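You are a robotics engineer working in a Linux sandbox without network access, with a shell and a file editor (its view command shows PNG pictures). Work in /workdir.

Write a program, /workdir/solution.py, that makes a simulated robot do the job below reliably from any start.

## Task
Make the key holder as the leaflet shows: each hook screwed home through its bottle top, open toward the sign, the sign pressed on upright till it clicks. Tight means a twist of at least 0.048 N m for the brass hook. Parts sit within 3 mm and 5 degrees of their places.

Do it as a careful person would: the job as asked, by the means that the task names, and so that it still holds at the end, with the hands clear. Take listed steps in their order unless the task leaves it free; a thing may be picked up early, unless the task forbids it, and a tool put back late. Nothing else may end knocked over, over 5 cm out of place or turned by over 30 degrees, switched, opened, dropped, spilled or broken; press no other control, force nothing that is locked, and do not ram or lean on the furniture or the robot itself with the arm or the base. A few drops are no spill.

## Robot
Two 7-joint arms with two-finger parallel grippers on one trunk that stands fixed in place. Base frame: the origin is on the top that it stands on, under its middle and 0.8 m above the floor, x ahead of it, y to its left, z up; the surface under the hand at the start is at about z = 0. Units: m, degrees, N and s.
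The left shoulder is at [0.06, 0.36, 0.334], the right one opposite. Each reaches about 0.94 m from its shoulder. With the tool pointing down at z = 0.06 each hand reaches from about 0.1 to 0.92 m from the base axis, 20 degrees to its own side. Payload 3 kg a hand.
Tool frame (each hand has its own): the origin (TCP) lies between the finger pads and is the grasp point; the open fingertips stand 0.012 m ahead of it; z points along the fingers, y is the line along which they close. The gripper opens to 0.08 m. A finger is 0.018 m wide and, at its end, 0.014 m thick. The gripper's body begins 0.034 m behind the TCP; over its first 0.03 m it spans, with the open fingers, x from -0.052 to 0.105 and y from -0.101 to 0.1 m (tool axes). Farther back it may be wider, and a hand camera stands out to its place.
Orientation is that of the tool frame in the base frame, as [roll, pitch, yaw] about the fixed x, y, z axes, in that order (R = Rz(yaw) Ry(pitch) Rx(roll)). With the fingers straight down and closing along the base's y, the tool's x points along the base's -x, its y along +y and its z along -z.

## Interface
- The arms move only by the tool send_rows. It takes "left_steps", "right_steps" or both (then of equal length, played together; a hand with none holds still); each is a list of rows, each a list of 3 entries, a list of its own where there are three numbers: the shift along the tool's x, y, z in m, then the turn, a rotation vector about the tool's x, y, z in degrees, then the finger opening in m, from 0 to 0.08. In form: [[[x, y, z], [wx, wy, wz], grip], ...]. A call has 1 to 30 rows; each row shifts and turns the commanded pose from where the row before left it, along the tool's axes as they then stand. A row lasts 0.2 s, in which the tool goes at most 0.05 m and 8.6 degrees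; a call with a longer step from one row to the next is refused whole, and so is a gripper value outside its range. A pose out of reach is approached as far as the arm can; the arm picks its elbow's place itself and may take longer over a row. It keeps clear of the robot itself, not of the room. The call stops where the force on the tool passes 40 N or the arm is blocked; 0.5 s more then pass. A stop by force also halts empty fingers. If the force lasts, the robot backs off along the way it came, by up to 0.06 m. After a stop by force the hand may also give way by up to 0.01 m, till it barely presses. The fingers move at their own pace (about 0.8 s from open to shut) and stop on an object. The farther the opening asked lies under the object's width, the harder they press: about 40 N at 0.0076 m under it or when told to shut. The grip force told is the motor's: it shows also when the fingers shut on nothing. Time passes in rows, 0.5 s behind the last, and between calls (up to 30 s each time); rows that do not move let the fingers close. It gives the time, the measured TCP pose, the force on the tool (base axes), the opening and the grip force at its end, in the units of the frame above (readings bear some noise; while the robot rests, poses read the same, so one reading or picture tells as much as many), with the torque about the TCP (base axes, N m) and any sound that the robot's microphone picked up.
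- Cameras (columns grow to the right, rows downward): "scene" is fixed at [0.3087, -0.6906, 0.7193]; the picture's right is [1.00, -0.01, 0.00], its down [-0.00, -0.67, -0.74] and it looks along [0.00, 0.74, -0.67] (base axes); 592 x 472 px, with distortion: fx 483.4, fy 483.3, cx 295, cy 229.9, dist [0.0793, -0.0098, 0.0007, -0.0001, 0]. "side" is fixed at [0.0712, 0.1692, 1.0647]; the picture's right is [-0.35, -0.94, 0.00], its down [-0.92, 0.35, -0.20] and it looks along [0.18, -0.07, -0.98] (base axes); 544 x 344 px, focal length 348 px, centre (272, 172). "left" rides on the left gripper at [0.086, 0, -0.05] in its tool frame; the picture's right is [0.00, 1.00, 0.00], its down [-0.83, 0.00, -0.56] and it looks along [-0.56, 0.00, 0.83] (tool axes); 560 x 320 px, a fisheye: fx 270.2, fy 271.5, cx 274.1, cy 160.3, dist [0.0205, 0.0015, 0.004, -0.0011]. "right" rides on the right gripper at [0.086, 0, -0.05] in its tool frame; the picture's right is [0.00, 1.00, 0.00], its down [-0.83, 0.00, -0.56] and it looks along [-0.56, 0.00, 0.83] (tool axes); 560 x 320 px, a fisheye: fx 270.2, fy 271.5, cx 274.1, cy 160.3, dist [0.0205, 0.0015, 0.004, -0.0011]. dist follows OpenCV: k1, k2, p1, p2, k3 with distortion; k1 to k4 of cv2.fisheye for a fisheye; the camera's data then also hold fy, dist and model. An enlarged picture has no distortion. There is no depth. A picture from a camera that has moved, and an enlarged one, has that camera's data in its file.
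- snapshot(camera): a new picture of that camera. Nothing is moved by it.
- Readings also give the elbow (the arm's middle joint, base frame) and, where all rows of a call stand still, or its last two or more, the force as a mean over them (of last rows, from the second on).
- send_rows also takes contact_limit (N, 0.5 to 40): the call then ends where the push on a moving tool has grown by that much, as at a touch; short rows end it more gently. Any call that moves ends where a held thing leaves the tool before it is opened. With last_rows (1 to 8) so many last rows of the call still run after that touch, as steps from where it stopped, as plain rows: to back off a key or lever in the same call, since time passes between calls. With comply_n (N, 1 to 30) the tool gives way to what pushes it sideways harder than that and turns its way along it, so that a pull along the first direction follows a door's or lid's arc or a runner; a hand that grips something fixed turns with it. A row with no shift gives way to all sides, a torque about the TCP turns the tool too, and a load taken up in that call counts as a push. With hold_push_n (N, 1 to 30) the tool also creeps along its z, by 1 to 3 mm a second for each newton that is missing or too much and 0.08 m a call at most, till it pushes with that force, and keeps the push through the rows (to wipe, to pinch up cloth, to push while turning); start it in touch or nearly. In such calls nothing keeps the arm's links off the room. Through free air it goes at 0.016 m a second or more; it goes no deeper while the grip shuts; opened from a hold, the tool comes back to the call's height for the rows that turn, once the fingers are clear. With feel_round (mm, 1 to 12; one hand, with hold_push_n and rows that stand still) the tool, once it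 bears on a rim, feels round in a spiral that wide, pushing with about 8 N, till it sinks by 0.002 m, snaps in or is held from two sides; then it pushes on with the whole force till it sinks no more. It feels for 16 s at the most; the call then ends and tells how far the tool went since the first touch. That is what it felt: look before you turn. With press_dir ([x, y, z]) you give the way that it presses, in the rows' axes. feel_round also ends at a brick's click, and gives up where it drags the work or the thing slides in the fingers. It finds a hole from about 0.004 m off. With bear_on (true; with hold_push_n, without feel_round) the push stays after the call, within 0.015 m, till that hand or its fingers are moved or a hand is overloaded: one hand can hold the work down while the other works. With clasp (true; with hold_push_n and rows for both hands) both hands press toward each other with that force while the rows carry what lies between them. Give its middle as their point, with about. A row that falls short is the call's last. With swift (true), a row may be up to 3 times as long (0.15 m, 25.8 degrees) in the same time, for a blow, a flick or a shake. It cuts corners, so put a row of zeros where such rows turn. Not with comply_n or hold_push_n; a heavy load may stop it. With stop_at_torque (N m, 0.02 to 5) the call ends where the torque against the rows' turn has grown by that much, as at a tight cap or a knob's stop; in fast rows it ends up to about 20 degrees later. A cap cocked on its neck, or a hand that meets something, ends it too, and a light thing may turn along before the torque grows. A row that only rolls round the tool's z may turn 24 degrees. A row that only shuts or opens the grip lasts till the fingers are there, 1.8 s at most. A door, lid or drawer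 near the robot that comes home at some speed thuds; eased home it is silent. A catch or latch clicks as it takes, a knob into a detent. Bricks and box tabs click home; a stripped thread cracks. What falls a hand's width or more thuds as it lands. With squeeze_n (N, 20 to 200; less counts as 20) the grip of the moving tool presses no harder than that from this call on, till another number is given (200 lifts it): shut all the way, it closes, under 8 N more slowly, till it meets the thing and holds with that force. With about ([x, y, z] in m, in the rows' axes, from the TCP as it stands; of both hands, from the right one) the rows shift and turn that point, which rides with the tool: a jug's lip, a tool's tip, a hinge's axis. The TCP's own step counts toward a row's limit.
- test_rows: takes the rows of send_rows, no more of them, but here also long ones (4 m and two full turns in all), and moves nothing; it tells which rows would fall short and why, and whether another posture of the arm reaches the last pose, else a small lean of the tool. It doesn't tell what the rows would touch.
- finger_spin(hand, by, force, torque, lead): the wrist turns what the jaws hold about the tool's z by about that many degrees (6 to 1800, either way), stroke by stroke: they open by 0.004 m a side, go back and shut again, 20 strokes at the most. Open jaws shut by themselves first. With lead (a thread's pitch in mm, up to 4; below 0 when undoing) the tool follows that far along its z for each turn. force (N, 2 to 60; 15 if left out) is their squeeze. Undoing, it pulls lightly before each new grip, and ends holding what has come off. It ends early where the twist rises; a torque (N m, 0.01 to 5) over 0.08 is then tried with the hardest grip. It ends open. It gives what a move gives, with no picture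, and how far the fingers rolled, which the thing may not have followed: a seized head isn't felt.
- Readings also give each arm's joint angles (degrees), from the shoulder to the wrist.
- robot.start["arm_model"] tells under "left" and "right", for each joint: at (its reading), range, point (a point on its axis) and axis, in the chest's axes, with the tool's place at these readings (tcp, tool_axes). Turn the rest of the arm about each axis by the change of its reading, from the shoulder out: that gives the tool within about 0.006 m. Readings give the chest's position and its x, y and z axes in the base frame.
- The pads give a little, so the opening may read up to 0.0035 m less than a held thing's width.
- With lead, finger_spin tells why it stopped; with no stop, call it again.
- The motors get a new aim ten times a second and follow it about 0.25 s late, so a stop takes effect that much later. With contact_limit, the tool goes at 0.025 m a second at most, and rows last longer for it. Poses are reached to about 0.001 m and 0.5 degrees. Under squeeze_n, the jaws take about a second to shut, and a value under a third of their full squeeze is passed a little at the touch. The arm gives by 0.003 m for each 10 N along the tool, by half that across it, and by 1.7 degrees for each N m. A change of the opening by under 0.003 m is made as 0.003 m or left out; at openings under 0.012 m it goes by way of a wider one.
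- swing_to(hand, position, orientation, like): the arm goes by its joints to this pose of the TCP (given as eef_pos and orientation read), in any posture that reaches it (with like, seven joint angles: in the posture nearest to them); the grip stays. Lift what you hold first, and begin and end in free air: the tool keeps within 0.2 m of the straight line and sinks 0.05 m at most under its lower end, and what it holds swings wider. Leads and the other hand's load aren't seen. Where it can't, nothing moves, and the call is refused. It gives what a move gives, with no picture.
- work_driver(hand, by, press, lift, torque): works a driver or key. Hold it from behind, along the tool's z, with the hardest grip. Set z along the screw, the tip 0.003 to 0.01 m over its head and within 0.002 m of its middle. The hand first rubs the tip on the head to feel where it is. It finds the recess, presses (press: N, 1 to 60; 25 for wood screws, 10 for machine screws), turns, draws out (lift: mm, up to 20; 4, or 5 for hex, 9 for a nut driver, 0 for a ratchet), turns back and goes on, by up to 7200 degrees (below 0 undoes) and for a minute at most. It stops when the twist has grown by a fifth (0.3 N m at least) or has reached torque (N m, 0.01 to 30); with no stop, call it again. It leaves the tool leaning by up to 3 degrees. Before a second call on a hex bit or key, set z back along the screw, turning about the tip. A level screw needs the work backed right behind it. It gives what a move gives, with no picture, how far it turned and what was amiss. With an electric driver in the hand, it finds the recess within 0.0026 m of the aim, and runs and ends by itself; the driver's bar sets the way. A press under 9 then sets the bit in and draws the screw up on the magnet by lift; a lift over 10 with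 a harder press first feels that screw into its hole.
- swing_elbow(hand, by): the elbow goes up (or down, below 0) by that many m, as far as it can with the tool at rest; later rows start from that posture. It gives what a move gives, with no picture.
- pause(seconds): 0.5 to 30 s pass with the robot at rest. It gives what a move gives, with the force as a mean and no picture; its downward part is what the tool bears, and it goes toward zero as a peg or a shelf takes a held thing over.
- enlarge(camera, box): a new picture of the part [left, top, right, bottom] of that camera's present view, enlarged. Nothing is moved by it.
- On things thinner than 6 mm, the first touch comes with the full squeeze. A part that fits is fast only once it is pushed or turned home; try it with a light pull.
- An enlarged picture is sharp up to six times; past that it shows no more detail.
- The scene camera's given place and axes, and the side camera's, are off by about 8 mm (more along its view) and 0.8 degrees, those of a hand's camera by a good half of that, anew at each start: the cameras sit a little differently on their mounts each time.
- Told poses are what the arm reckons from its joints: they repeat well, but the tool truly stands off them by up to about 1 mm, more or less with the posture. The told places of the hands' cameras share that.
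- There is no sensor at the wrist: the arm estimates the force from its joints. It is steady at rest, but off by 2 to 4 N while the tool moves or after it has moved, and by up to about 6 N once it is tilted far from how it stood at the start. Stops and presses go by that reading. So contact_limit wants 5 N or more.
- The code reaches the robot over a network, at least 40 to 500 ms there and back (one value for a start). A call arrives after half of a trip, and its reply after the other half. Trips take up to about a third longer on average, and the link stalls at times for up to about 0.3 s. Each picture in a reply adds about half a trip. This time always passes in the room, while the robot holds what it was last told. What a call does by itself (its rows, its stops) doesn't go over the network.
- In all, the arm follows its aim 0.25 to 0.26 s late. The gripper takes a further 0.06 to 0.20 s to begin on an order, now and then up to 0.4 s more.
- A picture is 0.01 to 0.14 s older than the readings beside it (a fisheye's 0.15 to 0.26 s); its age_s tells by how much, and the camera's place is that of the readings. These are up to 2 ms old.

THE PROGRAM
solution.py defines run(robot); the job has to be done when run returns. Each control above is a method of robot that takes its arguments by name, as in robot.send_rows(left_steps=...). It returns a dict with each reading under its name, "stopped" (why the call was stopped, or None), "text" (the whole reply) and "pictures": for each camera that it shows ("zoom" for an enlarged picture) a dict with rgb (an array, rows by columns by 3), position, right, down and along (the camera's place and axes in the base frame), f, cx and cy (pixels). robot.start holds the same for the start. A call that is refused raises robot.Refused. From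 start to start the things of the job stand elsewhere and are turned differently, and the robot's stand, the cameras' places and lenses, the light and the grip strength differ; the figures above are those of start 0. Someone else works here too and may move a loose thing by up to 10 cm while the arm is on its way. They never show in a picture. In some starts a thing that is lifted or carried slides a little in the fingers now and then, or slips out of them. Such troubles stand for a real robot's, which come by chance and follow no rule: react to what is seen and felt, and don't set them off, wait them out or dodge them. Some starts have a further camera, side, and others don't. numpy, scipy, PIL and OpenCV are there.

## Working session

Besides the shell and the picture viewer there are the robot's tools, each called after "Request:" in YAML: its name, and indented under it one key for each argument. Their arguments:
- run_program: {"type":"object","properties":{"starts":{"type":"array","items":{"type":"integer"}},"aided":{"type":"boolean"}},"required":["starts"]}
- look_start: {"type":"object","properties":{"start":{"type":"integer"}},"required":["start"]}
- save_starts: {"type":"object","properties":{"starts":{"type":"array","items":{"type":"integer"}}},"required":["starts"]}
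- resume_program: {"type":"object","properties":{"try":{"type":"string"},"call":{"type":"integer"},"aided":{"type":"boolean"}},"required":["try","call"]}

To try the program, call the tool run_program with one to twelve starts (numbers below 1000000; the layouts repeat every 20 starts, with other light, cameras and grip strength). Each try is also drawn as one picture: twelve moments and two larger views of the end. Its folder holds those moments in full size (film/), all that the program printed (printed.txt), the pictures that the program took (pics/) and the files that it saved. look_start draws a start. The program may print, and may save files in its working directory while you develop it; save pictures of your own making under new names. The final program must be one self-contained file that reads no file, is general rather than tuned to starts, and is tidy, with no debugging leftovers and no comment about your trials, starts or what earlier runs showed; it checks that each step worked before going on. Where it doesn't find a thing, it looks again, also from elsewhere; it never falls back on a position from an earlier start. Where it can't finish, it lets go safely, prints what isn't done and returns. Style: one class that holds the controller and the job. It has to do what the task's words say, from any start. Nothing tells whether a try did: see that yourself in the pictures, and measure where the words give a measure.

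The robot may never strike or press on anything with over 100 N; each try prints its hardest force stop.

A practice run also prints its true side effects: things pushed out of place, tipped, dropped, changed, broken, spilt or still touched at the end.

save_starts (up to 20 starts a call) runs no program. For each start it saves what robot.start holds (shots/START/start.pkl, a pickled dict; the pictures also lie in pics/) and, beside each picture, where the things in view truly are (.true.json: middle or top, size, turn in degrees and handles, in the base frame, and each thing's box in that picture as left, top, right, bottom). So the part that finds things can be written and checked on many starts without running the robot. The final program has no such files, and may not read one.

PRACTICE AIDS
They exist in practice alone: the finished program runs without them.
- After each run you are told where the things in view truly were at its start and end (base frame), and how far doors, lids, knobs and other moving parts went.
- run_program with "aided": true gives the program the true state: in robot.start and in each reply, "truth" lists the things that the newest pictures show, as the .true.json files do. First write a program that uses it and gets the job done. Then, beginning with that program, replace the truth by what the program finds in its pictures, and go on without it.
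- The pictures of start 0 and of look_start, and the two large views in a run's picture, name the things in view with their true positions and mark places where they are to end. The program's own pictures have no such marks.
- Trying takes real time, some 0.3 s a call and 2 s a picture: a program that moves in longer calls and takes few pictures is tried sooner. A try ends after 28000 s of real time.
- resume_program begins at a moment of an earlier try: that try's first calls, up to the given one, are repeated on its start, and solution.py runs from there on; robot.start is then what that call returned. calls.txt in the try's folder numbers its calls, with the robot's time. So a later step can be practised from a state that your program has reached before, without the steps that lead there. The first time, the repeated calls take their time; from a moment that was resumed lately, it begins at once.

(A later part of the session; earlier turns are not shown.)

Request:
run_program:
  starts: [168,170,171,172,174,176,178,179,197,194,196,193]
  aided: false

```text
start 168: the program ran to its end; ended at 576 s after 628 calls; force stops 0; side effects: none; picture: runs/057_start168/film.png
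truly, at the start (base frame, m): drilled red top middle [0.386, 0.192, 0.015], turned 47.0 degrees; drilled orange top middle [0.379, 0.107, 0.015], turned -7.0 degrees; drilled yellow top middle [0.189, 0.252, 0.015], turned 41.0 degrees; drilled green top middle [0.215, 0.158, 0.015], turned 168.0 degrees; drilled blue top middle [0.326, 0.254, 0.015], turned -11.0 degrees; brass hook middle [0.425, 0.06, 0.061], turned -90.0 degrees; brass hook middle [0.425, -0.015, 0.061], turned -90.0 degrees; brass hook middle [0.425, -0.09, 0.061], turned -90.0 degrees; brass hook middle [0.425, -0.165, 0.061], turned -90.0 degrees; brass hook middle [0.425, -0.24, 0.061], turned -90.0 degrees; white sign middle [0.3, -0.405, 0.016], turned 76.0 degrees; key holder leaflet middle [0.688, 0.014, 0.133], turned -98.0 degrees; wooden hanger middle [0.668, 0.549, 0.006], turned -88.0 degrees; orange spray button middle [0.77, -0.57, 0.19], slid to -0.0 (shut 0.0, open 0.003); cordless screwdriver middle [0.488, -0.607, 0.13], turned -28.0 degrees; direction switch middle [0.483, -0.609, 0.16], slid to 0.0 (shut 0.0, open 0.008)
truly, at the end (base frame, m): drilled red top middle [0.273, 0.061, 0.029], turned 47.0 degrees; drilled orange top middle [0.272, -0.014, 0.029], turned 8.0 degrees; drilled yellow top middle [0.273, -0.09, 0.029], turned 20.0 degrees; drilled green top middle [0.272, -0.164, 0.029], turned 89.0 degrees; drilled blue top middle [0.322, 0.061, 0.033], turned -45.0 degrees; brass hook middle [0.425, 0.06, 0.061], turned -90.0 degrees; brass hook middle [0.425, -0.015, 0.061], turned -90.0 degrees; brass hook middle [0.425, -0.09, 0.061], turned -90.0 degrees; brass hook middle [0.425, -0.165, 0.061], turned -90.0 degrees; brass hook middle [0.425, -0.24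, 0.061], turned -90.0 degrees; white sign middle [0.3, -0.405, 0.016], turned 76.0 degrees; direction switch middle [0.483, -0.609, 0.16], slid to 0.0 (shut 0.0, open 0.008); cordless screwdriver middle [0.488, -0.607, 0.13], turned -28.0 degrees; bit holder middle [0.57, -0.651, 0.189], turned to 0.0 degrees (shut 0.0, open 360.0); battery pack middle [0.487, -0.607, 0.03], turned -28.0 degrees; silver top board middle [0.36, 0.545, 0.024], turned -88.0 degrees
truly, parts that move: orange spray button slides from 0 (shut) to 3 (open) mm: -0 at the start, -0 to -0 on the way, -0 at the end; direction switch slides from 0 (shut) to 8 (open) mm: 0 at the start, 0 to 0 on the way, 0 at the end; screwdriver trigger slides from 0 (shut) to 8 (open) mm: -0 at the start, -0 to -0 on the way, -0 at the end; bit holder turns from 0 (shut) to 360 (open) degrees: 0 at the start, 0 to 0 on the way, 0 at the end
A step went wrong: a pose was out of reach
Not done: the blue top is not in place; the sign is not in place; the red hook is not in place; the orange hook is not in place; the yellow hook is not in place; the green hook is not in place; the blue hook is not in place.

start 170: the program ran to its end; ended at 1114 s after 502 calls; force stops 0; side effects: none; picture: runs/057_start170/film.png
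truly, at the start (base frame, m): drilled red top middle [0.341, 0.252, 0.015], turned -13.0 degrees; drilled orange top middle [0.178, 0.269, 0.012], turned -21.0 degrees; drilled yellow top middle [0.291, 0.347, 0.015], turned 123.0 degrees; drilled green top middle [0.207, 0.326, 0.015], turned 36.0 degrees; drilled blue top middle [0.48, 0.345, 0.013], turned -145.0 degrees; brass hook middle [0.425, 0.16, 0.061], turned -90.0 degrees; brass hook middle [0.425, 0.085, 0.061], turned -90.0 degrees; brass hook middle [0.425, 0.01, 0.061], turned -90.0 degrees; brass hook middle [0.425, -0.065, 0.061], turned -90.0 degrees; brass hook middle [0.425, -0.14, 0.061], turned -90.0 degrees; white sign middle [0.257, -0.33, 0.016], turned 22.0 degrees; key holder leaflet middle [0.691, 0.184, 0.133], turned -80.0 degrees; key holder board middle [0.33, 0.01, 0.017], turned -90.0 degrees; teal plaque middle [0.295, 0.01, 0.022], turned -90.0 degrees; silver top board middle [0.36, 0.645, 0.024], turned -89.0 degrees; wooden hanger middle [0.668, 0.649, 0.006], turned -88.0 degrees
truly, at the end (base frame, m): drilled red top middle [0.274, 0.159, 0.029], turned -13.0 degrees; drilled orange top middle [0.274, 0.084, 0.029], turned -65.0 degrees; drilled yellow top middle [0.274, 0.009, 0.029], turned 108.0 degrees; drilled green top middle [0.274, -0.066, 0.029], turned 9.0 degrees; drilled blue top middle [0.273, -0.14, 0.029], turned 153.0 degrees; brass hook middle [0.274, 0.159, 0.063], turned -90.0 degrees; brass hook middle [0.274, 0.084, 0.063], turned -90.0 degrees; brass hook middle [0.274, 0.009, 0.063], turned -90.0 degrees; brass hook middle [0.274, -0.066, 0.063], turned -90.0 degrees; brass hook middle [0.274, -0.141, 0.063], turned -90.0 degrees; white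 sign middle [0.328, 0.009, 0.034], turned -90.0 degrees; bit holder middle [0.57, -0.551, 0.189], turned to 0.0 degrees (shut 0.0, open 360.0); direction switch middle [0.483, -0.509, 0.16], slid to 0.0 (shut 0.0, open 0.008); cordless screwdriver middle [0.488, -0.507, 0.13], turned -28.0 degrees; screwdriver trigger middle [0.498, -0.512, 0.14], slid to -0.0 (shut 0.0, open 0.008); silver top board middle [0.36, 0.645, 0.024], turned -89.0 degrees
truly, parts that move: direction switch slides from 0 (shut) to 8 (open) mm: 0 at the start, 0 to 0 on the way, 0 at the end; screwdriver trigger slides from 0 (shut) to 8 (open) mm: -0 at the start, -0 to -0 on the way, -0 at the end; bit holder turns from 0 (shut) to 360 (open) degrees: 0 at the start, 0 to 0 on the way, 0 at the end
The key holder is made.

start 171: the program ran to its end; ended at 1094 s after 504 calls; force stops 0; side effects: none; picture: runs/057_start171/film.png
truly, at the start (base frame, m): drilled red top middle [0.308, 0.219, 0.015], turned -88.0 degrees; drilled orange top middle [0.397, 0.212, 0.015], turned -74.0 degrees; drilled yellow top middle [0.284, 0.319, 0.011], turned -94.0 degrees; drilled green top middle [0.462, 0.276, 0.015], turned -148.0 degrees; drilled blue top middle [0.339, 0.27, 0.015], turned -134.0 degrees; brass hook middle [0.425, 0.11, 0.061], turned -90.0 degrees; brass hook middle [0.425, 0.035, 0.061], turned -90.0 degrees; brass hook middle [0.425, -0.04, 0.061], turned -90.0 degrees; brass hook middle [0.425, -0.115, 0.061], turned -90.0 degrees; brass hook middle [0.425, -0.19, 0.061], turned -90.0 degrees; white sign middle [0.209, -0.084, 0.016], turned -89.0 degrees; key holder leaflet middle [0.651, 0.139, 0.133], turned -98.0 degrees; silver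 top board middle [0.36, 0.595, 0.024], turned -88.0 degrees; key holder board middle [0.33, -0.04, 0.017], turned -90.0 degrees; wooden hanger middle [0.668, 0.599, 0.006], turned -88.0 degrees; teal plaque middle [0.295, -0.04, 0.022], turned -90.0 degrees
truly, at the end (base frame, m): drilled red top middle [0.275, 0.112, 0.029], turned -88.0 degrees; drilled orange top middle [0.275, 0.037, 0.029], turned -73.0 degrees; drilled yellow top middle [0.275, -0.038, 0.029], turned 160.0 degrees; drilled green top middle [0.275, -0.114, 0.029], turned 168.0 degrees; drilled blue top middle [0.275, -0.189, 0.029], turned -179.0 degrees; brass hook middle [0.274, 0.111, 0.063], turned -90.0 degrees; brass hook middle [0.274, 0.036, 0.063], turned -90.0 degrees; brass hook middle [0.274, -0.039, 0.063], turned -90.0 degrees; brass hook middle [0.274, -0.114, 0.063], turned -90.0 degrees; brass hook middle [0.274, -0.189, 0.063], turned -90.0 degrees; white sign middle [0.328, -0.039, 0.034], turned -90.0 degrees; direction switch middle [0.483, -0.559, 0.16], slid to 0.0 (shut 0.0, open 0.008); bit holder middle [0.57, -0.601, 0.189], turned to 0.0 degrees (shut 0.0, open 360.0); cordless screwdriver middle [0.488, -0.557, 0.13], turned -28.0 degrees; screwdriver trigger middle [0.498, -0.562, 0.14], slid to -0.0 (shut 0.0, open 0.008); silver top board middle [0.36, 0.595, 0.024], turned -88.0 degrees
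truly, parts that move: direction switch slides from 0 (shut) to 8 (open) mm: 0 at the start, 0 to 0 on the way, 0 at the end; screwdriver trigger slides from 0 (shut) to 8 (open) mm: -0 at the start, -0 to -0 on the way, -0 at the end; bit holder turns from 0 (shut) to 360 (open) degrees: 0 at the start, 0 to 0 on the way, 0 at the end
The key holder is made.

start 172: the program ran to its end; ended at 1127 s after 538 calls; force stops 0; side effects: none; picture: runs/057_start172/film.png
truly, at the start (base frame, m): drilled red top middle [0.178, 0.154, 0.012], turned 173.0 degrees; drilled orange top middle [0.18, 0.317, 0.013], turned 6.0 degrees; drilled yellow top middle [0.424, 0.321, 0.015], turned 55.0 degrees; drilled green top middle [0.398, 0.243, 0.015], turned 60.0 degrees; drilled blue top middle [0.241, 0.33, 0.015], turned 132.0 degrees; brass hook middle [0.425, 0.16, 0.061], turned -90.0 degrees; brass hook middle [0.425, 0.085, 0.061], turned -90.0 degrees; brass hook middle [0.425, 0.01, 0.061], turned -90.0 degrees; brass hook middle [0.425, -0.065, 0.061], turned -90.0 degrees; brass hook middle [0.425, -0.14, 0.061], turned -90.0 degrees; white sign middle [0.3, -0.349, 0.013], turned -179.0 degrees; key holder leaflet middle [0.614, 0.116, 0.133], turned -90.0 degrees; key holder board middle [0.33, 0.01, 0.017], turned -90.0 degrees; teal plaque middle [0.295, 0.01, 0.022], turned -90.0 degrees; wooden hanger middle [0.668, 0.649, 0.006], turned -88.0 degrees; orange spray button middle [0.77, -0.47, 0.19], slid to -0.0 (shut 0.0, open 0.003)
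truly, at the end (base frame, m): drilled red top middle [0.274, 0.159, 0.029], turned 144.0 degrees; drilled orange top middle [0.274, 0.084, 0.029], turned 123.0 degrees; drilled yellow top middle [0.274, 0.009, 0.029], turned 10.0 degrees; drilled green top middle [0.274, -0.066, 0.029], turned 14.0 degrees; drilled blue top middle [0.273, -0.14, 0.029], turned -32.0 degrees; brass hook middle [0.274, 0.159, 0.063], turned -91.0 degrees; brass hook middle [0.274, 0.084, 0.063], turned -91.0 degrees; brass hook middle [0.274, 0.009, 0.063], turned -91.0 degrees; brass hook middle [0.273, -0.066, 0.063], turned -90.0 degrees; brass hook middle [0.273, -0.141, 0.063], turned -90.0 degrees; white sign middle [0.327, 0.009, 0.034], turned -90.0 degrees; bit holder middle [0.57, -0.551, 0.189], turned to 0.0 degrees (shut 0.0, open 360.0); direction switch middle [0.483, -0.509, 0.16], slid to 0.0 (shut 0.0, open 0.008); cordless screwdriver middle [0.488, -0.507, 0.13], turned -28.0 degrees; screwdriver trigger middle [0.498, -0.512, 0.14], slid to -0.0 (shut 0.0, open 0.008); silver top board middle [0.36, 0.645, 0.024], turned -89.0 degrees
truly, parts that move: orange spray button slides from 0 (shut) to 3 (open) mm: -0 at the start, -0 to -0 on the way, -0 at the end; screwdriver trigger slides from 0 (shut) to 8 (open) mm: -0 at the start, -0 to -0 on the way, -0 at the end; direction switch slides from 0 (shut) to 8 (open) mm: 0 at the start, 0 to 0 on the way, 0 at the end; bit holder turns from 0 (shut) to 360 (open) degrees: 0 at the start, 0 to 0 on the way, 0 at the end
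A step went wrong: stopped in row 1 (right hand): the arm was blocked (arm near the robot's body); the commanded pose is now the measured one
The key holder is made.

start 174: the program ran to its end; ended at 1084 s after 469 calls; force stops 0; side effects: none; picture: runs/057_start174/film.png
truly, at the start (base frame, m): drilled red top middle [0.314, 0.247, 0.015], turned 92.0 degrees; drilled orange top middle [0.366, 0.261, 0.015], turned 14.0 degrees; drilled yellow top middle [0.219, 0.26, 0.015], turned -45.0 degrees; drilled green top middle [0.191, 0.034, 0.015], turned 48.0 degrees; drilled blue top middle [0.384, 0.367, 0.012], turned 80.0 degrees; brass hook middle [0.425, 0.16, 0.061], turned -90.0 degrees; brass hook middle [0.425, 0.085, 0.061], turned -90.0 degrees; brass hook middle [0.425, 0.01, 0.061], turned -90.0 degrees; brass hook middle [0.425, -0.065, 0.061], turned -90.0 degrees; brass hook middle [0.425, -0.14, 0.061], turned -90.0 degrees; white sign middle [0.398, -0.322, 0.016], turned 69.0 degrees; key holder leaflet middle [0.694, 0.173, 0.133], turned -73.0 degrees; orange spray button middle [0.77, -0.47, 0.19], slid to -0.0 (shut 0.0, open 0.003); wooden hanger middle [0.668, 0.649, 0.006], turned -88.0 degrees
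truly, at the end (base frame, m): drilled red top middle [0.274, 0.16, 0.029], turned 93.0 degrees; drilled orange top middle [0.274, 0.084, 0.029], turned 13.0 degrees; drilled yellow top middle [0.274, 0.009, 0.029], turned -59.0 degrees; drilled green top middle [0.274, -0.065, 0.029], turned 46.0 degrees; drilled blue top middle [0.273, -0.141, 0.029], turned -9.0 degrees; brass hook middle [0.274, 0.16, 0.063], turned -90.0 degrees; brass hook middle [0.274, 0.085, 0.063], turned -90.0 degrees; brass hook middle [0.274, 0.01, 0.063], turned -90.0 degrees; brass hook middle [0.273, -0.065, 0.063], turned -90.0 degrees; brass hook middle [0.273, -0.14, 0.063], turned -90.0 degrees; white sign middle [0.328, 0.01, 0.034], turned -90.0 degrees; bit holder middle [0.57, -0.551, 0.189], turned to 0.0 degrees (shut 0.0, open 360.0); direction switch middle [0.483, -0.509, 0.16], slid to 0.0 (shut 0.0, open 0.008); cordless screwdriver middle [0.488, -0.507, 0.13], turned -28.0 degrees; screwdriver trigger middle [0.498, -0.512, 0.14], slid to -0.0 (shut 0.0, open 0.008); silver top board middle [0.36, 0.645, 0.024], turned -88.0 degrees
truly, parts that move: orange spray button slides from 0 (shut) to 3 (open) mm: -0 at the start, -0 to -0 on the way, -0 at the end; bit holder turns from 0 (shut) to 360 (open) degrees: 0 at the start, 0 to 0 on the way, 0 at the end; direction switch slides from 0 (shut) to 8 (open) mm: 0 at the start, 0 to 0 on the way, 0 at the end; screwdriver trigger slides from 0 (shut) to 8 (open) mm: -0 at the start, -0 to -0 on the way, -0 at the end
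The key holder is made.

start 176: the program ran to its end; ended at 1199 s after 485 calls; force stops 0; side effects: none; picture: runs/057_start176/film.png
truly, at the start (base frame, m): drilled red top middle [0.434, 0.368, 0.012], turned -177.0 degrees; drilled orange top middle [0.187, 0.043, 0.015], turned 81.0 degrees; drilled yellow top middle [0.202, 0.1, 0.015], turned 160.0 degrees; drilled green top middle [0.196, 0.365, 0.013], turned -147.0 degrees; drilled blue top middle [0.261, 0.316, 0.015], turned 46.0 degrees; brass hook middle [0.425, 0.16, 0.061], turned -90.0 degrees; brass hook middle [0.425, 0.085, 0.061], turned -90.0 degrees; brass hook middle [0.425, 0.01, 0.061], turned -90.0 degrees; brass hook middle [0.425, -0.065, 0.061], turned -90.0 degrees; brass hook middle [0.425, -0.14, 0.061], turned -90.0 degrees; white sign middle [0.323, -0.292, 0.016], turned -151.0 degrees; key holder leaflet middle [0.688, 0.096, 0.133], turned -75.0 degrees; wooden hanger middle [0.668, 0.649, 0.006], turned -88.0 degrees; cordless screwdriver middle [0.488, -0.507, 0.13], turned -28.0 degrees; direction switch middle [0.483, -0.509, 0.16], slid to 0.0 (shut 0.0, open 0.008); orange spray button middle [0.77, -0.47, 0.19], slid to -0.0 (shut 0.0, open 0.003)
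truly, at the end (base frame, m): drilled red top middle [0.274, 0.159, 0.029], turned -130.0 degrees; drilled orange top middle [0.274, 0.084, 0.029], turned 95.0 degrees; drilled yellow top middle [0.274, 0.009, 0.029], turned 146.0 degrees; drilled green top middle [0.274, -0.066, 0.029], turned 99.0 degrees; drilled blue top middle [0.274, -0.14, 0.029], turned 16.0 degrees; brass hook middle [0.274, 0.084, 0.063], turned -90.0 degrees; brass hook middle [0.274, 0.009, 0.063], turned -90.0 degrees; brass hook middle [0.274, -0.066, 0.063], turned -90.0 degrees; brass hook middle [0.274, -0.141, 0.063], turned -90.0 degrees; white sign middle [0.328, 0.009, 0.034], turned -90.0 degrees; bit holder middle [0.57, -0.551, 0.189], turned to 0.0 degrees (shut 0.0, open 360.0); direction switch middle [0.483, -0.509, 0.16], slid to 0.0 (shut 0.0, open 0.008); cordless screwdriver middle [0.488, -0.507, 0.13], turned -28.0 degrees; silver top board middle [0.36, 0.645, 0.024], turned -88.0 degrees; battery pack middle [0.487, -0.507, 0.03], turned -28.0 degrees; sponge middle [0.475, -0.7, 0.016]
truly, parts that move: direction switch slides from 0 (shut) to 8 (open) mm: 0 at the start, 0 to 0 on the way, 0 at the end; orange spray button slides from 0 (shut) to 3 (open) mm: -0 at the start, -0 to -0 on the way, -0 at the end; screwdriver trigger slides from 0 (shut) to 8 (open) mm: -0 at the start, -0 to -0 on the way, -0 at the end; bit holder turns from 0 (shut) to 360 (open) degrees: 0 at the start, 0 to 0 on the way, 0 at the end
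The key holder is made.

start 178: the program ran to its end; ended at 1297 s after 496 calls; force stops 0; side effects: none; picture: runs/057_start178/film.png
truly, at the start (base frame, m): drilled red top middle [0.445, 0.391, 0.015], turned -171.0 degrees; drilled orange top middle [0.193, 0.386, 0.015], turned -62.0 degrees; drilled yellow top middle [0.413, 0.315, 0.015], turned -90.0 degrees; drilled green top middle [0.332, 0.356, 0.015], turned 98.0 degrees; drilled blue top middle [0.18, 0.194, 0.013], turned 151.0 degrees; brass hook middle [0.425, 0.21, 0.061], turned -90.0 degrees; brass hook middle [0.425, 0.135, 0.061], turned -90.0 degrees; brass hook middle [0.425, 0.06, 0.061], turned -90.0 degrees; brass hook middle [0.425, -0.015, 0.061], turned -90.0 degrees; brass hook middle [0.425, -0.09, 0.061], turned -90.0 degrees; white sign middle [0.323, -0.186, 0.016], turned 165.0 degrees; key holder leaflet middle [0.71, 0.142, 0.133], turned -71.0 degrees; silver top board middle [0.36, 0.695, 0.024], turned -88.0 degrees; key holder board middle [0.33, 0.06, 0.017], turned -90.0 degrees; orange spray button middle [0.77, -0.42, 0.19], slid to -0.0 (shut 0.0, open 0.003); teal plaque middle [0.295, 0.06, 0.022], turned -90.0 degrees
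truly, at the end (base frame, m): drilled red top middle [0.272, 0.209, 0.029], turned 129.0 degrees; drilled orange top middle [0.272, 0.134, 0.029], turned -61.0 degrees; drilled yellow top middle [0.272, 0.059, 0.029], turned -90.0 degrees; drilled green top middle [0.272, -0.016, 0.029], turned 83.0 degrees; drilled blue top middle [0.272, -0.091, 0.029], turned 139.0 degrees; brass hook middle [0.272, 0.209, 0.063], turned -90.0 degrees; brass hook middle [0.272, 0.134, 0.063], turned -90.0 degrees; brass hook middle [0.272, 0.059, 0.063], turned -90.0 degrees; brass hook middle [0.272, -0.016, 0.063], turned -90.0 degrees; brass hook middle [0.272, -0.091, 0.063], turned -90.0 degrees; white sign middle [0.326, 0.059, 0.034], turned -90.0 degrees; bit holder middle [0.57, -0.501, 0.189], turned to 0.0 degrees (shut 0.0, open 360.0); direction switch middle [0.483, -0.459, 0.16], slid to 0.0 (shut 0.0, open 0.008); cordless screwdriver middle [0.488, -0.457, 0.13], turned -28.0 degrees; screwdriver trigger middle [0.498, -0.462, 0.14], slid to -0.0 (shut 0.0, open 0.008); sponge middle [0.475, -0.65, 0.016]
truly, parts that move: orange spray button slides from 0 (shut) to 3 (open) mm: -0 at the start, -0 to -0 on the way, -0 at the end; screwdriver trigger slides from 0 (shut) to 8 (open) mm: -0 at the start, -0 to -0 on the way, -0 at the end; direction switch slides from 0 (shut) to 8 (open) mm: 0 at the start, 0 to 0 on the way, 0 at the end; bit holder turns from 0 (shut) to 360 (open) degrees: 0 at the start, 0 to 0 on the way, 0 at the end
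The key holder is made.

start 179: the program ran to its end; ended at 1240 s after 510 calls; force stops 0; side effects: none; picture: runs/057_start179/film.png
truly, at the start (base frame, m): drilled red top middle [0.41, 0.415, 0.013], turned -41.0 degrees; drilled orange top middle [0.199, 0.183, 0.015], turned 46.0 degrees; drilled yellow top middle [0.201, 0.298, 0.015], turned -39.0 degrees; drilled green top middle [0.259, 0.415, 0.013], turned 8.0 degrees; drilled blue top middle [0.357, 0.418, 0.012], turned 87.0 degrees; brass hook middle [0.425, 0.21, 0.061], turned -90.0 degrees; brass hook middle [0.425, 0.135, 0.061], turned -90.0 degrees; brass hook middle [0.425, 0.06, 0.061], turned -90.0 degrees; brass hook middle [0.425, -0.015, 0.061], turned -90.0 degrees; brass hook middle [0.425, -0.09, 0.061], turned -90.0 degrees; white sign middle [0.253, -0.192, 0.016], turned 149.0 degrees; key holder leaflet middle [0.694, 0.189, 0.133], turned -88.0 degrees; key holder board middle [0.33, 0.06, 0.017], turned -90.0 degrees; silver top board middle [0.36, 0.695, 0.024], turned -88.0 degrees; teal plaque middle [0.295, 0.06, 0.022], turned -90.0 degrees
truly, at the end (base frame, m): drilled red top middle [0.274, 0.21, 0.029], turned -47.0 degrees; drilled orange top middle [0.274, 0.134, 0.029], turned 30.0 degrees; drilled yellow top middle [0.273, 0.059, 0.029], turned -39.0 degrees; drilled green top middle [0.272, -0.016, 0.029], turned -95.0 degrees; drilled blue top middle [0.272, -0.091, 0.029], turned -27.0 degrees; brass hook middle [0.274, 0.21, 0.063], turned -91.0 degrees; brass hook middle [0.273, 0.135, 0.063], turned -91.0 degrees; brass hook middle [0.273, 0.06, 0.063], turned -91.0 degrees; brass hook middle [0.272, -0.015, 0.063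], turned -90.0 degrees; brass hook middle [0.272, -0.09, 0.063], turned -90.0 degrees; white sign middle [0.327, 0.059, 0.034], turned -90.0 degrees; bit holder middle [0.57, -0.501, 0.189], turned to 0.0 degrees (shut 0.0, open 360.0); direction switch middle [0.483, -0.459, 0.16], slid to 0.0 (shut 0.0, open 0.008); cordless screwdriver middle [0.488, -0.457, 0.13], turned -28.0 degrees; screwdriver trigger middle [0.498, -0.462, 0.14], slid to -0.0 (shut 0.0, open 0.008); sponge middle [0.475, -0.65, 0.016]
truly, parts that move: bit holder turns from 0 (shut) to 360 (open) degrees: 0 at the start, 0 to 0 on the way, 0 at the end; screwdriver trigger slides from 0 (shut) to 8 (open) mm: -0 at the start, -0 to -0 on the way, -0 at the end; direction switch slides from 0 (shut) to 8 (open) mm: 0 at the start, 0 to 0 on the way, 0 at the end
The key holder is made.

start 197: the program ran to its end; ended at 1183 s after 519 calls; force stops 1, the hardest at 40 N; side effects: none; picture: runs/057_start197/film.png
truly, at the start (base frame, m): drilled red top middle [0.331, 0.234, 0.015], turned -12.0 degrees; drilled orange top middle [0.266, 0.174, 0.015], turned 178.0 degrees; drilled yellow top middle [0.201, -0.02, 0.015], turned -109.0 degrees; drilled green top middle [0.18, 0.041, 0.013], turned -106.0 degrees; drilled blue top middle [0.188, 0.21, 0.015], turned 165.0 degrees; brass hook middle [0.425, 0.06, 0.061], turned -90.0 degrees; brass hook middle [0.425, -0.015, 0.061], turned -90.0 degrees; brass hook middle [0.425, -0.09, 0.061], turned -90.0 degrees; brass hook middle [0.425, -0.165, 0.061], turned -90.0 degrees; brass hook middle [0.425, -0.24, 0.061], turned -90.0 degrees; white sign middle [0.41, -0.348, 0.016], turned -112.0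 degrees; key holder leaflet middle [0.71, -0.001, 0.133], turned -96.0 degrees; orange spray button middle [0.77, -0.57, 0.19], slid to -0.0 (shut 0.0, open 0.003); cordless screwdriver middle [0.488, -0.607, 0.13], turned -28.0 degrees; direction switch middle [0.483, -0.609, 0.16], slid to 0.0 (shut 0.0, open 0.008); bit holder middle [0.57, -0.651, 0.189], turned to 0.0 degrees (shut 0.0, open 360.0)
truly, at the end (base frame, m): drilled red top middle [0.274, 0.061, 0.029], turned -12.0 degrees; drilled orange top middle [0.274, -0.015, 0.029], turned 162.0 degrees; drilled yellow top middle [0.274, -0.09, 0.029], turned -123.0 degrees; drilled green top middle [0.273, -0.166, 0.029], turned -138.0 degrees; drilled blue top middle [0.273, -0.24, 0.029], turned 132.0 degrees; brass hook middle [0.274, 0.06, 0.063], turned -91.0 degrees; brass hook middle [0.274, -0.015, 0.063], turned -90.0 degrees; brass hook middle [0.273, -0.09, 0.063], turned -90.0 degrees; brass hook middle [0.273, -0.165, 0.063], turned -90.0 degrees; brass hook middle [0.273, -0.24, 0.063], turned -90.0 degrees; white sign middle [0.327, -0.09, 0.034], turned -90.0 degrees; cordless screwdriver middle [0.488, -0.607, 0.13], turned -28.0 degrees; bit holder middle [0.57, -0.651, 0.189], turned to 0.0 degrees (shut 0.0, open 360.0); screwdriver trigger middle [0.498, -0.612, 0.14], slid to -0.0 (shut 0.0, open 0.008); battery pack middle [0.487, -0.607, 0.03], turned -28.0 degrees; silver top board middle [0.36, 0.545, 0.024], turned -88.0 degrees
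truly, parts that move: orange spray button slides from 0 (shut) to 3 (open) mm: -0 at the start, -0 to -0 on the way, -0 at the end; direction switch slides from 0 (shut) to 8 (open) mm: 0 at the start, 0 to 0 on the way, 0 at the end; bit holder turns from 0 (shut) to 360 (open) degrees: 0 at the start, 0 to 0 on the way, 0 at the end; screwdriver trigger slides from 0 (shut) to 8 (open) mm: -0 at the start, -0 to -0 on the way, -0 at the end
A step went wrong: the sign left the fingers
The key holder is made.

start 194: the program ran to its end; ended at 1228 s after 495 calls; force stops 0; side effects: none; picture: runs/057_start194/film.png
truly, at the start (base frame, m): drilled red top middle [0.314, 0.247, 0.015], turned 92.0 degrees; drilled orange top middle [0.366, 0.261, 0.015], turned 14.0 degrees; drilled yellow top middle [0.219, 0.26, 0.015], turned -45.0 degrees; drilled green top middle [0.191, 0.034, 0.015], turned 48.0 degrees; drilled blue top middle [0.384, 0.367, 0.012], turned 80.0 degrees; brass hook middle [0.425, 0.16, 0.061], turned -90.0 degrees; brass hook middle [0.425, 0.085, 0.061], turned -90.0 degrees; brass hook middle [0.425, 0.01, 0.061], turned -90.0 degrees; brass hook middle [0.425, -0.065, 0.061], turned -90.0 degrees; brass hook middle [0.425, -0.14, 0.061], turned -90.0 degrees; white sign middle [0.398, -0.322, 0.016], turned 69.0 degrees; orange spray button middle [0.77, -0.47, 0.19], slid to -0.0 (shut 0.0, open 0.003); key holder leaflet middle [0.694, 0.173, 0.133], turned -73.0 degrees; cordless screwdriver middle [0.488, -0.507, 0.13], turned -28.0 degrees; orange spray paint can middle [0.77, -0.47, 0.09], turned -90.0 degrees; key holder board middle [0.33, 0.01, 0.017], turned -90.0 degrees
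truly, at the end (base frame, m): drilled red top middle [0.275, 0.16, 0.029], turned 92.0 degrees; drilled orange top middle [0.274, 0.084, 0.029], turned 41.0 degrees; drilled yellow top middle [0.273, 0.01, 0.029], turned -60.0 degrees; drilled green top middle [0.273, -0.065, 0.029], turned 31.0 degrees; drilled blue top middle [0.272, -0.14, 0.029], turned -9.0 degrees; brass hook middle [0.274, 0.16, 0.063], turned -90.0 degrees; brass hook middle [0.274, 0.085, 0.063], turned -90.0 degrees; brass hook middle [0.273, 0.01, 0.063], turned -90.0 degrees; brass hook middle [0.273, -0.065, 0.063], turned -90.0 degrees; brass hook middle [0.272, -0.14, 0.063], turned -90.0 degrees; white sign middle [0.327, 0.009, 0.034], turned -90.0 degrees; bit holder middle [0.57, -0.551, 0.189], turned to 0.0 degrees (shut 0.0, open 360.0); direction switch middle [0.483, -0.509, 0.16], slid to 0.0 (shut 0.0, open 0.008); cordless screwdriver middle [0.488, -0.507, 0.13], turned -28.0 degrees; silver top board middle [0.36, 0.645, 0.024], turned -89.0 degrees; battery pack middle [0.487, -0.507, 0.03], turned -28.0 degrees
truly, parts that move: orange spray button slides from 0 (shut) to 3 (open) mm: -0 at the start, -0 to -0 on the way, -0 at the end; screwdriver trigger slides from 0 (shut) to 8 (open) mm: -0 at the start, -0 to -0 on the way, -0 at the end; direction switch slides from 0 (shut) to 8 (open) mm: 0 at the start, 0 to 0 on the way, 0 at the end; bit holder turns from 0 (shut) to 360 (open) degrees: 0 at the start, 0 to 0 on the way, 0 at the end
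A step went wrong: the fingers missed the orange top
The key holder is made.

start 196: the program ran to its end; ended at 1230 s after 498 calls; force stops 0; side effects: none; picture: runs/057_start196/film.png
truly, at the start (base frame, m): drilled red top middle [0.434, 0.368, 0.012], turned -177.0 degrees; drilled orange top middle [0.187, 0.043, 0.015], turned 81.0 degrees; drilled yellow top middle [0.202, 0.1, 0.015], turned 160.0 degrees; drilled green top middle [0.196, 0.365, 0.013], turned -147.0 degrees; drilled blue top middle [0.261, 0.316, 0.015], turned 46.0 degrees; brass hook middle [0.425, 0.16, 0.061], turned -90.0 degrees; brass hook middle [0.425, 0.085, 0.061], turned -90.0 degrees; brass hook middle [0.425, 0.01, 0.061], turned -90.0 degrees; brass hook middle [0.425, -0.065, 0.061], turned -90.0 degrees; brass hook middle [0.425, -0.14, 0.061], turned -90.0 degrees; white sign middle [0.323, -0.292, 0.016], turned -151.0 degrees; key holder leaflet middle [0.688, 0.096, 0.133], turned -75.0 degrees; wooden hanger middle [0.668, 0.649, 0.006], turned -88.0 degrees; silver top board middle [0.36, 0.645, 0.024], turned -89.0 degrees; key holder board middle [0.33, 0.01, 0.017], turned -90.0 degrees; orange spray button middle [0.77, -0.47, 0.19], slid to -0.0 (shut 0.0, open 0.003)
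truly, at the end (base frame, m): drilled red top middle [0.274, 0.159, 0.029], turned -131.0 degrees; drilled orange top middle [0.274, 0.084, 0.029], turned 94.0 degrees; drilled yellow top middle [0.273, 0.009, 0.029], turned 145.0 degrees; drilled green top middle [0.273, -0.066, 0.029], turned 101.0 degrees; drilled blue top middle [0.272, -0.141, 0.029], turned 15.0 degrees; brass hook middle [0.274, 0.159, 0.063], turned -90.0 degrees; brass hook middle [0.274, 0.084, 0.063], turned -90.0 degrees; brass hook middle [0.273, 0.009, 0.063], turned -90.0 degrees; brass hook middle [0.273, -0.066, 0.063], turned -90.0 degrees; brass hook middle [0.273, -0.141, 0.063], turned -90.0 degrees; white sign middle [0.327, 0.009, 0.034], turned -90.0 degrees; bit holder middle [0.57, -0.551, 0.189], turned to 0.0 degrees (shut 0.0, open 360.0); direction switch middle [0.483, -0.509, 0.16], slid to 0.0 (shut 0.0, open 0.008); cordless screwdriver middle [0.488, -0.507, 0.13], turned -28.0 degrees; screwdriver trigger middle [0.498, -0.512, 0.14], slid to -0.0 (shut 0.0, open 0.008); silver top board middle [0.36, 0.645, 0.024], turned -89.0 degrees
truly, parts that move: orange spray button slides from 0 (shut) to 3 (open) mm: -0 at the start, -0 to -0 on the way, -0 at the end; bit holder turns from 0 (shut) to 360 (open) degrees: 0 at the start, 0 to 0 on the way, 0 at the end; direction switch slides from 0 (shut) to 8 (open) mm: 0 at the start, 0 to 0 on the way, 0 at the end; screwdriver trigger slides from 0 (shut) to 8 (open) mm: -0 at the start, -0 to -0 on the way, -0 at the end
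The key holder is made.

start 193: the program ran to its end; ended at 1134 s after 500 calls; force stops 0; side effects: none; picture: runs/057_start193/film.png
truly, at the start (base frame, m): drilled red top middle [0.357, 0.252, 0.015], turned 108.0 degrees; drilled orange top middle [0.178, 0.084, 0.012], turned -140.0 degrees; drilled yellow top middle [0.403, 0.364, 0.014], turned -172.0 degrees; drilled green top middle [0.413, 0.221, 0.015], turned 169.0 degrees; drilled blue top middle [0.255, 0.318, 0.015], turned 41.0 degrees; brass hook middle [0.425, 0.16, 0.061], turned -90.0 degrees; brass hook middle [0.425, 0.085, 0.061], turned -90.0 degrees; brass hook middle [0.425, 0.01, 0.061], turned -90.0 degrees; brass hook middle [0.425, -0.065, 0.061], turned -90.0 degrees; brass hook middle [0.425, -0.14, 0.061], turned -90.0 degrees; white sign middle [0.383, -0.29, 0.016], turned -90.0 degrees; key holder leaflet middle [0.671, 0.141, 0.133], turned -84.0 degrees; silver top board middle [0.36, 0.645, 0.024], turned -88.0 degrees; key holder board middle [0.33, 0.01, 0.017], turned -90.0 degrees; teal plaque middle [0.295, 0.01, 0.022], turned -90.0 degrees; wooden hanger middle [0.668, 0.649, 0.006], turned -88.0 degrees
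truly, at the end (base frame, m): drilled red top middle [0.273, 0.161, 0.029], turned 109.0 degrees; drilled orange top middle [0.273, 0.086, 0.029], turned -146.0 degrees; drilled yellow top middle [0.272, 0.011, 0.029], turned 115.0 degrees; drilled green top middle [0.272, -0.064, 0.029], turned 125.0 degrees; drilled blue top middle [0.272, -0.138, 0.029], turned 12.0 degrees; brass hook middle [0.273, 0.161, 0.063], turned -89.0 degrees; brass hook middle [0.273, 0.086, 0.063], turned -90.0 degrees; brass hook middle [0.273, 0.011, 0.063], turned -90.0 degrees; brass hook middle [0.272, -0.064, 0.063], turned -89.0 degrees; brass hook middle [0.272, -0.139, 0.063], turned -90.0 degrees; white sign middle [0.327, 0.011, 0.034], turned -90.0 degrees; bit holder middle [0.57, -0.551, 0.189], turned to 0.0 degrees (shut 0.0, open 360.0); direction switch middle [0.483, -0.509, 0.16], slid to 0.0 (shut 0.0, open 0.008); cordless screwdriver middle [0.488, -0.507, 0.13], turned -28.0 degrees; silver top board middle [0.36, 0.645, 0.024], turned -88.0 degrees; battery pack middle [0.487, -0.507, 0.03], turned -28.0 degrees
truly, parts that move: orange spray button slides from 0 (shut) to 3 (open) mm: -0 at the start, -0 to -0 on the way, -0 at the end; screwdriver trigger slides from 0 (shut) to 8 (open) mm: -0 at the start, -0 to -0 on the way, -0 at the end; direction switch slides from 0 (shut) to 8 (open) mm: 0 at the start, 0 to 0 on the way, 0 at the end; bit holder turns from 0 (shut) to 360 (open) degrees: 0 at the start, 0 to 0 on the way, 0 at the end
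The key holder is made.
```

```bash
cd /workdir; ls runs/057_start168 | head; ls runs/057_start168/pics | wc -l; sed -n 1,400p runs/057_start168/calls.txt | cut -c1-150 | awk 'NR>110 && NR<300'
```

```text
calls.txt
film
film.png
pics
printed.txt
solution.py
138
111 149.2 s send_rows
112 150.2 s send_rows
113 152.2 s send_rows
114 153.6 s send_rows
115 154.5 s send_rows
116 157.7 s test_rows
117 160.1 s send_rows
118 162.7 s send_rows
119 164.2 s send_rows
120 165.6 s send_rows
121 167.4 s test_rows
122 170.0 s send_rows
123 170.1 s snapshot
124 170.5 s enlarge
125 172.7 s test_rows
126 174.0 s send_rows
127 175.4 s send_rows
128 176.4 s send_rows
129 178.3 s send_rows
130 179.5 s send_rows
131 180.5 s send_rows
132 180.8 s test_rows
133 183.2 s send_rows
134 183.3 s enlarge
135 184.8 s send_rows
136 185.8 s send_rows
137 188.2 s send_rows
138 189.0 s send_rows
139 189.9 s send_rows
140 191.3 s send_rows
141 191.4 s snapshot
142 191.8 s enlarge
143 198.3 s send_rows
144 198.4 s test_rows
145 204.1 s send_rows
146 204.1 s snapshot
147 204.4 s enlarge
148 205.8 s test_rows
149 207.0 s send_rows
150 208.4 s send_rows
151 209.4 s send_rows
152 211.4 s send_rows
153 212.8 s send_rows
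154 213.7 s send_rows
155 214.0 s test_rows
156 217.9 s send_rows
157 218.0 s enlarge
158 220.7 s test_rows
159 223.3 s send_rows
160 225.8 s send_rows
161 226.9 s send_rows
162 227.9 s send_rows
163 229.3 s send_rows
164 235.4 s send_rows
165 235.5 s test_rows
166 240.1 s send_rows
167 240.2 s snapshot
168 240.5 s enlarge
169 242.4 s test_rows
170 243.7 s send_rows
171 245.1 s send_rows
172 246.1 s send_rows
173 248.1 s send_rows
174 249.2 s send_rows
175 250.2 s send_rows
176 250.5 s test_rows
177 252.5 s send_rows
178 252.6 s enlarge
179 254.1 s send_rows
180 255.1 s send_rows
181 257.5 s send_rows
182 258.2 s send_rows
183 259.2 s send_rows
184 260.6 s send_rows
185 260.7 s snapshot
186 260.9 s enlarge
187 262.5 s test_rows
188 266.5 s send_rows
189 266.6 s snapshot
190 266.8 s enlarge
191 268.3 s test_rows
192 269.6 s send_rows
193 271.8 s send_rows
194 272.8 s send_rows
195 274.8 s send_rows
196 275.9 s send_rows
197 276.9 s send_rows
198 277.2 s test_rows
199 277.3 s test_rows
200 277.4 s test_rows
201 277.6 s test_rows
202 277.7 s test_rows
203 277.8 s test_rows
204 278.0 s test_rows
205 278.1 s test_rows
206 278.2 s test_rows
207 278.4 s test_rows
208 278.6 s test_rows
209 278.8 s test_rows
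210 279.0 s test_rows
211 279.2 s test_rows
212 279.3 s test_rows
213 279.5 s test_rows
214 279.7 s test_rows
215 279.8 s test_rows
216 280.0 s test_rows
217 280.1 s test_rows
218 280.3 s test_rows
219 282.8 s test_rows
220 285.0 s send_rows
221 287.8 s send_rows
222 289.3 s send_rows
223 290.6 s send_rows
224 292.6 s test_rows
225 293.8 s send_rows
226 293.9 s snapshot
227 294.1 s enlarge
228 296.3 s test_rows
229 297.6 s send_rows
230 299.0 s send_rows
231 300.9 s send_rows
232 302.3 s send_rows
233 303.3 s send_rows
234 303.6 s test_rows
235 303.7 s test_rows
236 303.7 s test_rows
237 303.8 s test_rows
238 303.9 s test_rows
239 304.0 s test_rows
240 304.1 s test_rows
241 304.2 s test_rows
242 304.3 s test_rows
243 304.5 s test_rows
244 304.6 s test_rows
245 304.7 s test_rows
246 304.9 s test_rows
247 305.0 s test_rows
248 305.1 s test_rows
249 305.3 s test_rows
250 305.5 s test_rows
251 305.6 s test_rows
252 305.7 s test_rows
253 305.9 s test_rows
254 306.1 s test_rows
255 309.1 s test_rows
256 310.3 s send_rows
257 313.0 s send_rows
258 314.5 s send_rows
259 315.9 s send_rows
260 317.8 s test_rows
261 318.9 s send_rows
262 319.0 s snapshot
263 319.3 s enlarge
264 320.6 s test_rows
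265 321.9 s send_rows
266 323.3 s send_rows
267 324.2 s send_rows
268 326.2 s send_rows
269 327.6 s send_rows
270 328.6 s send_rows
271 328.8 s test_rows
272 328.9 s test_rows
273 329.0 s test_rows
274 329.1 s test_rows
275 329.2 s test_rows
276 329.3 s test_rows
277 329.4 s test_rows
278 329.5 s test_rows
279 329.6 s test_rows
280 329.8 s test_rows
281 329.9 s test_rows
282 330.1 s test_rows
283 330.2 s test_rows
284 330.4 s test_rows
285 330.6 s test_rows
286 330.8 s test_rows
287 331.0 s test_rows
288 331.1 s test_rows
289 331.2 s test_rows
290 331.4 s test_rows
291 331.6 s test_rows
292 334.7 s test_rows
293 335.9 s send_rows
294 338.6 s send_rows
295 339.6 s send_rows
296 340.9 s send_rows
297 342.9 s test_rows
298 344.1 s send_rows
299 344.2 s snapshot
```

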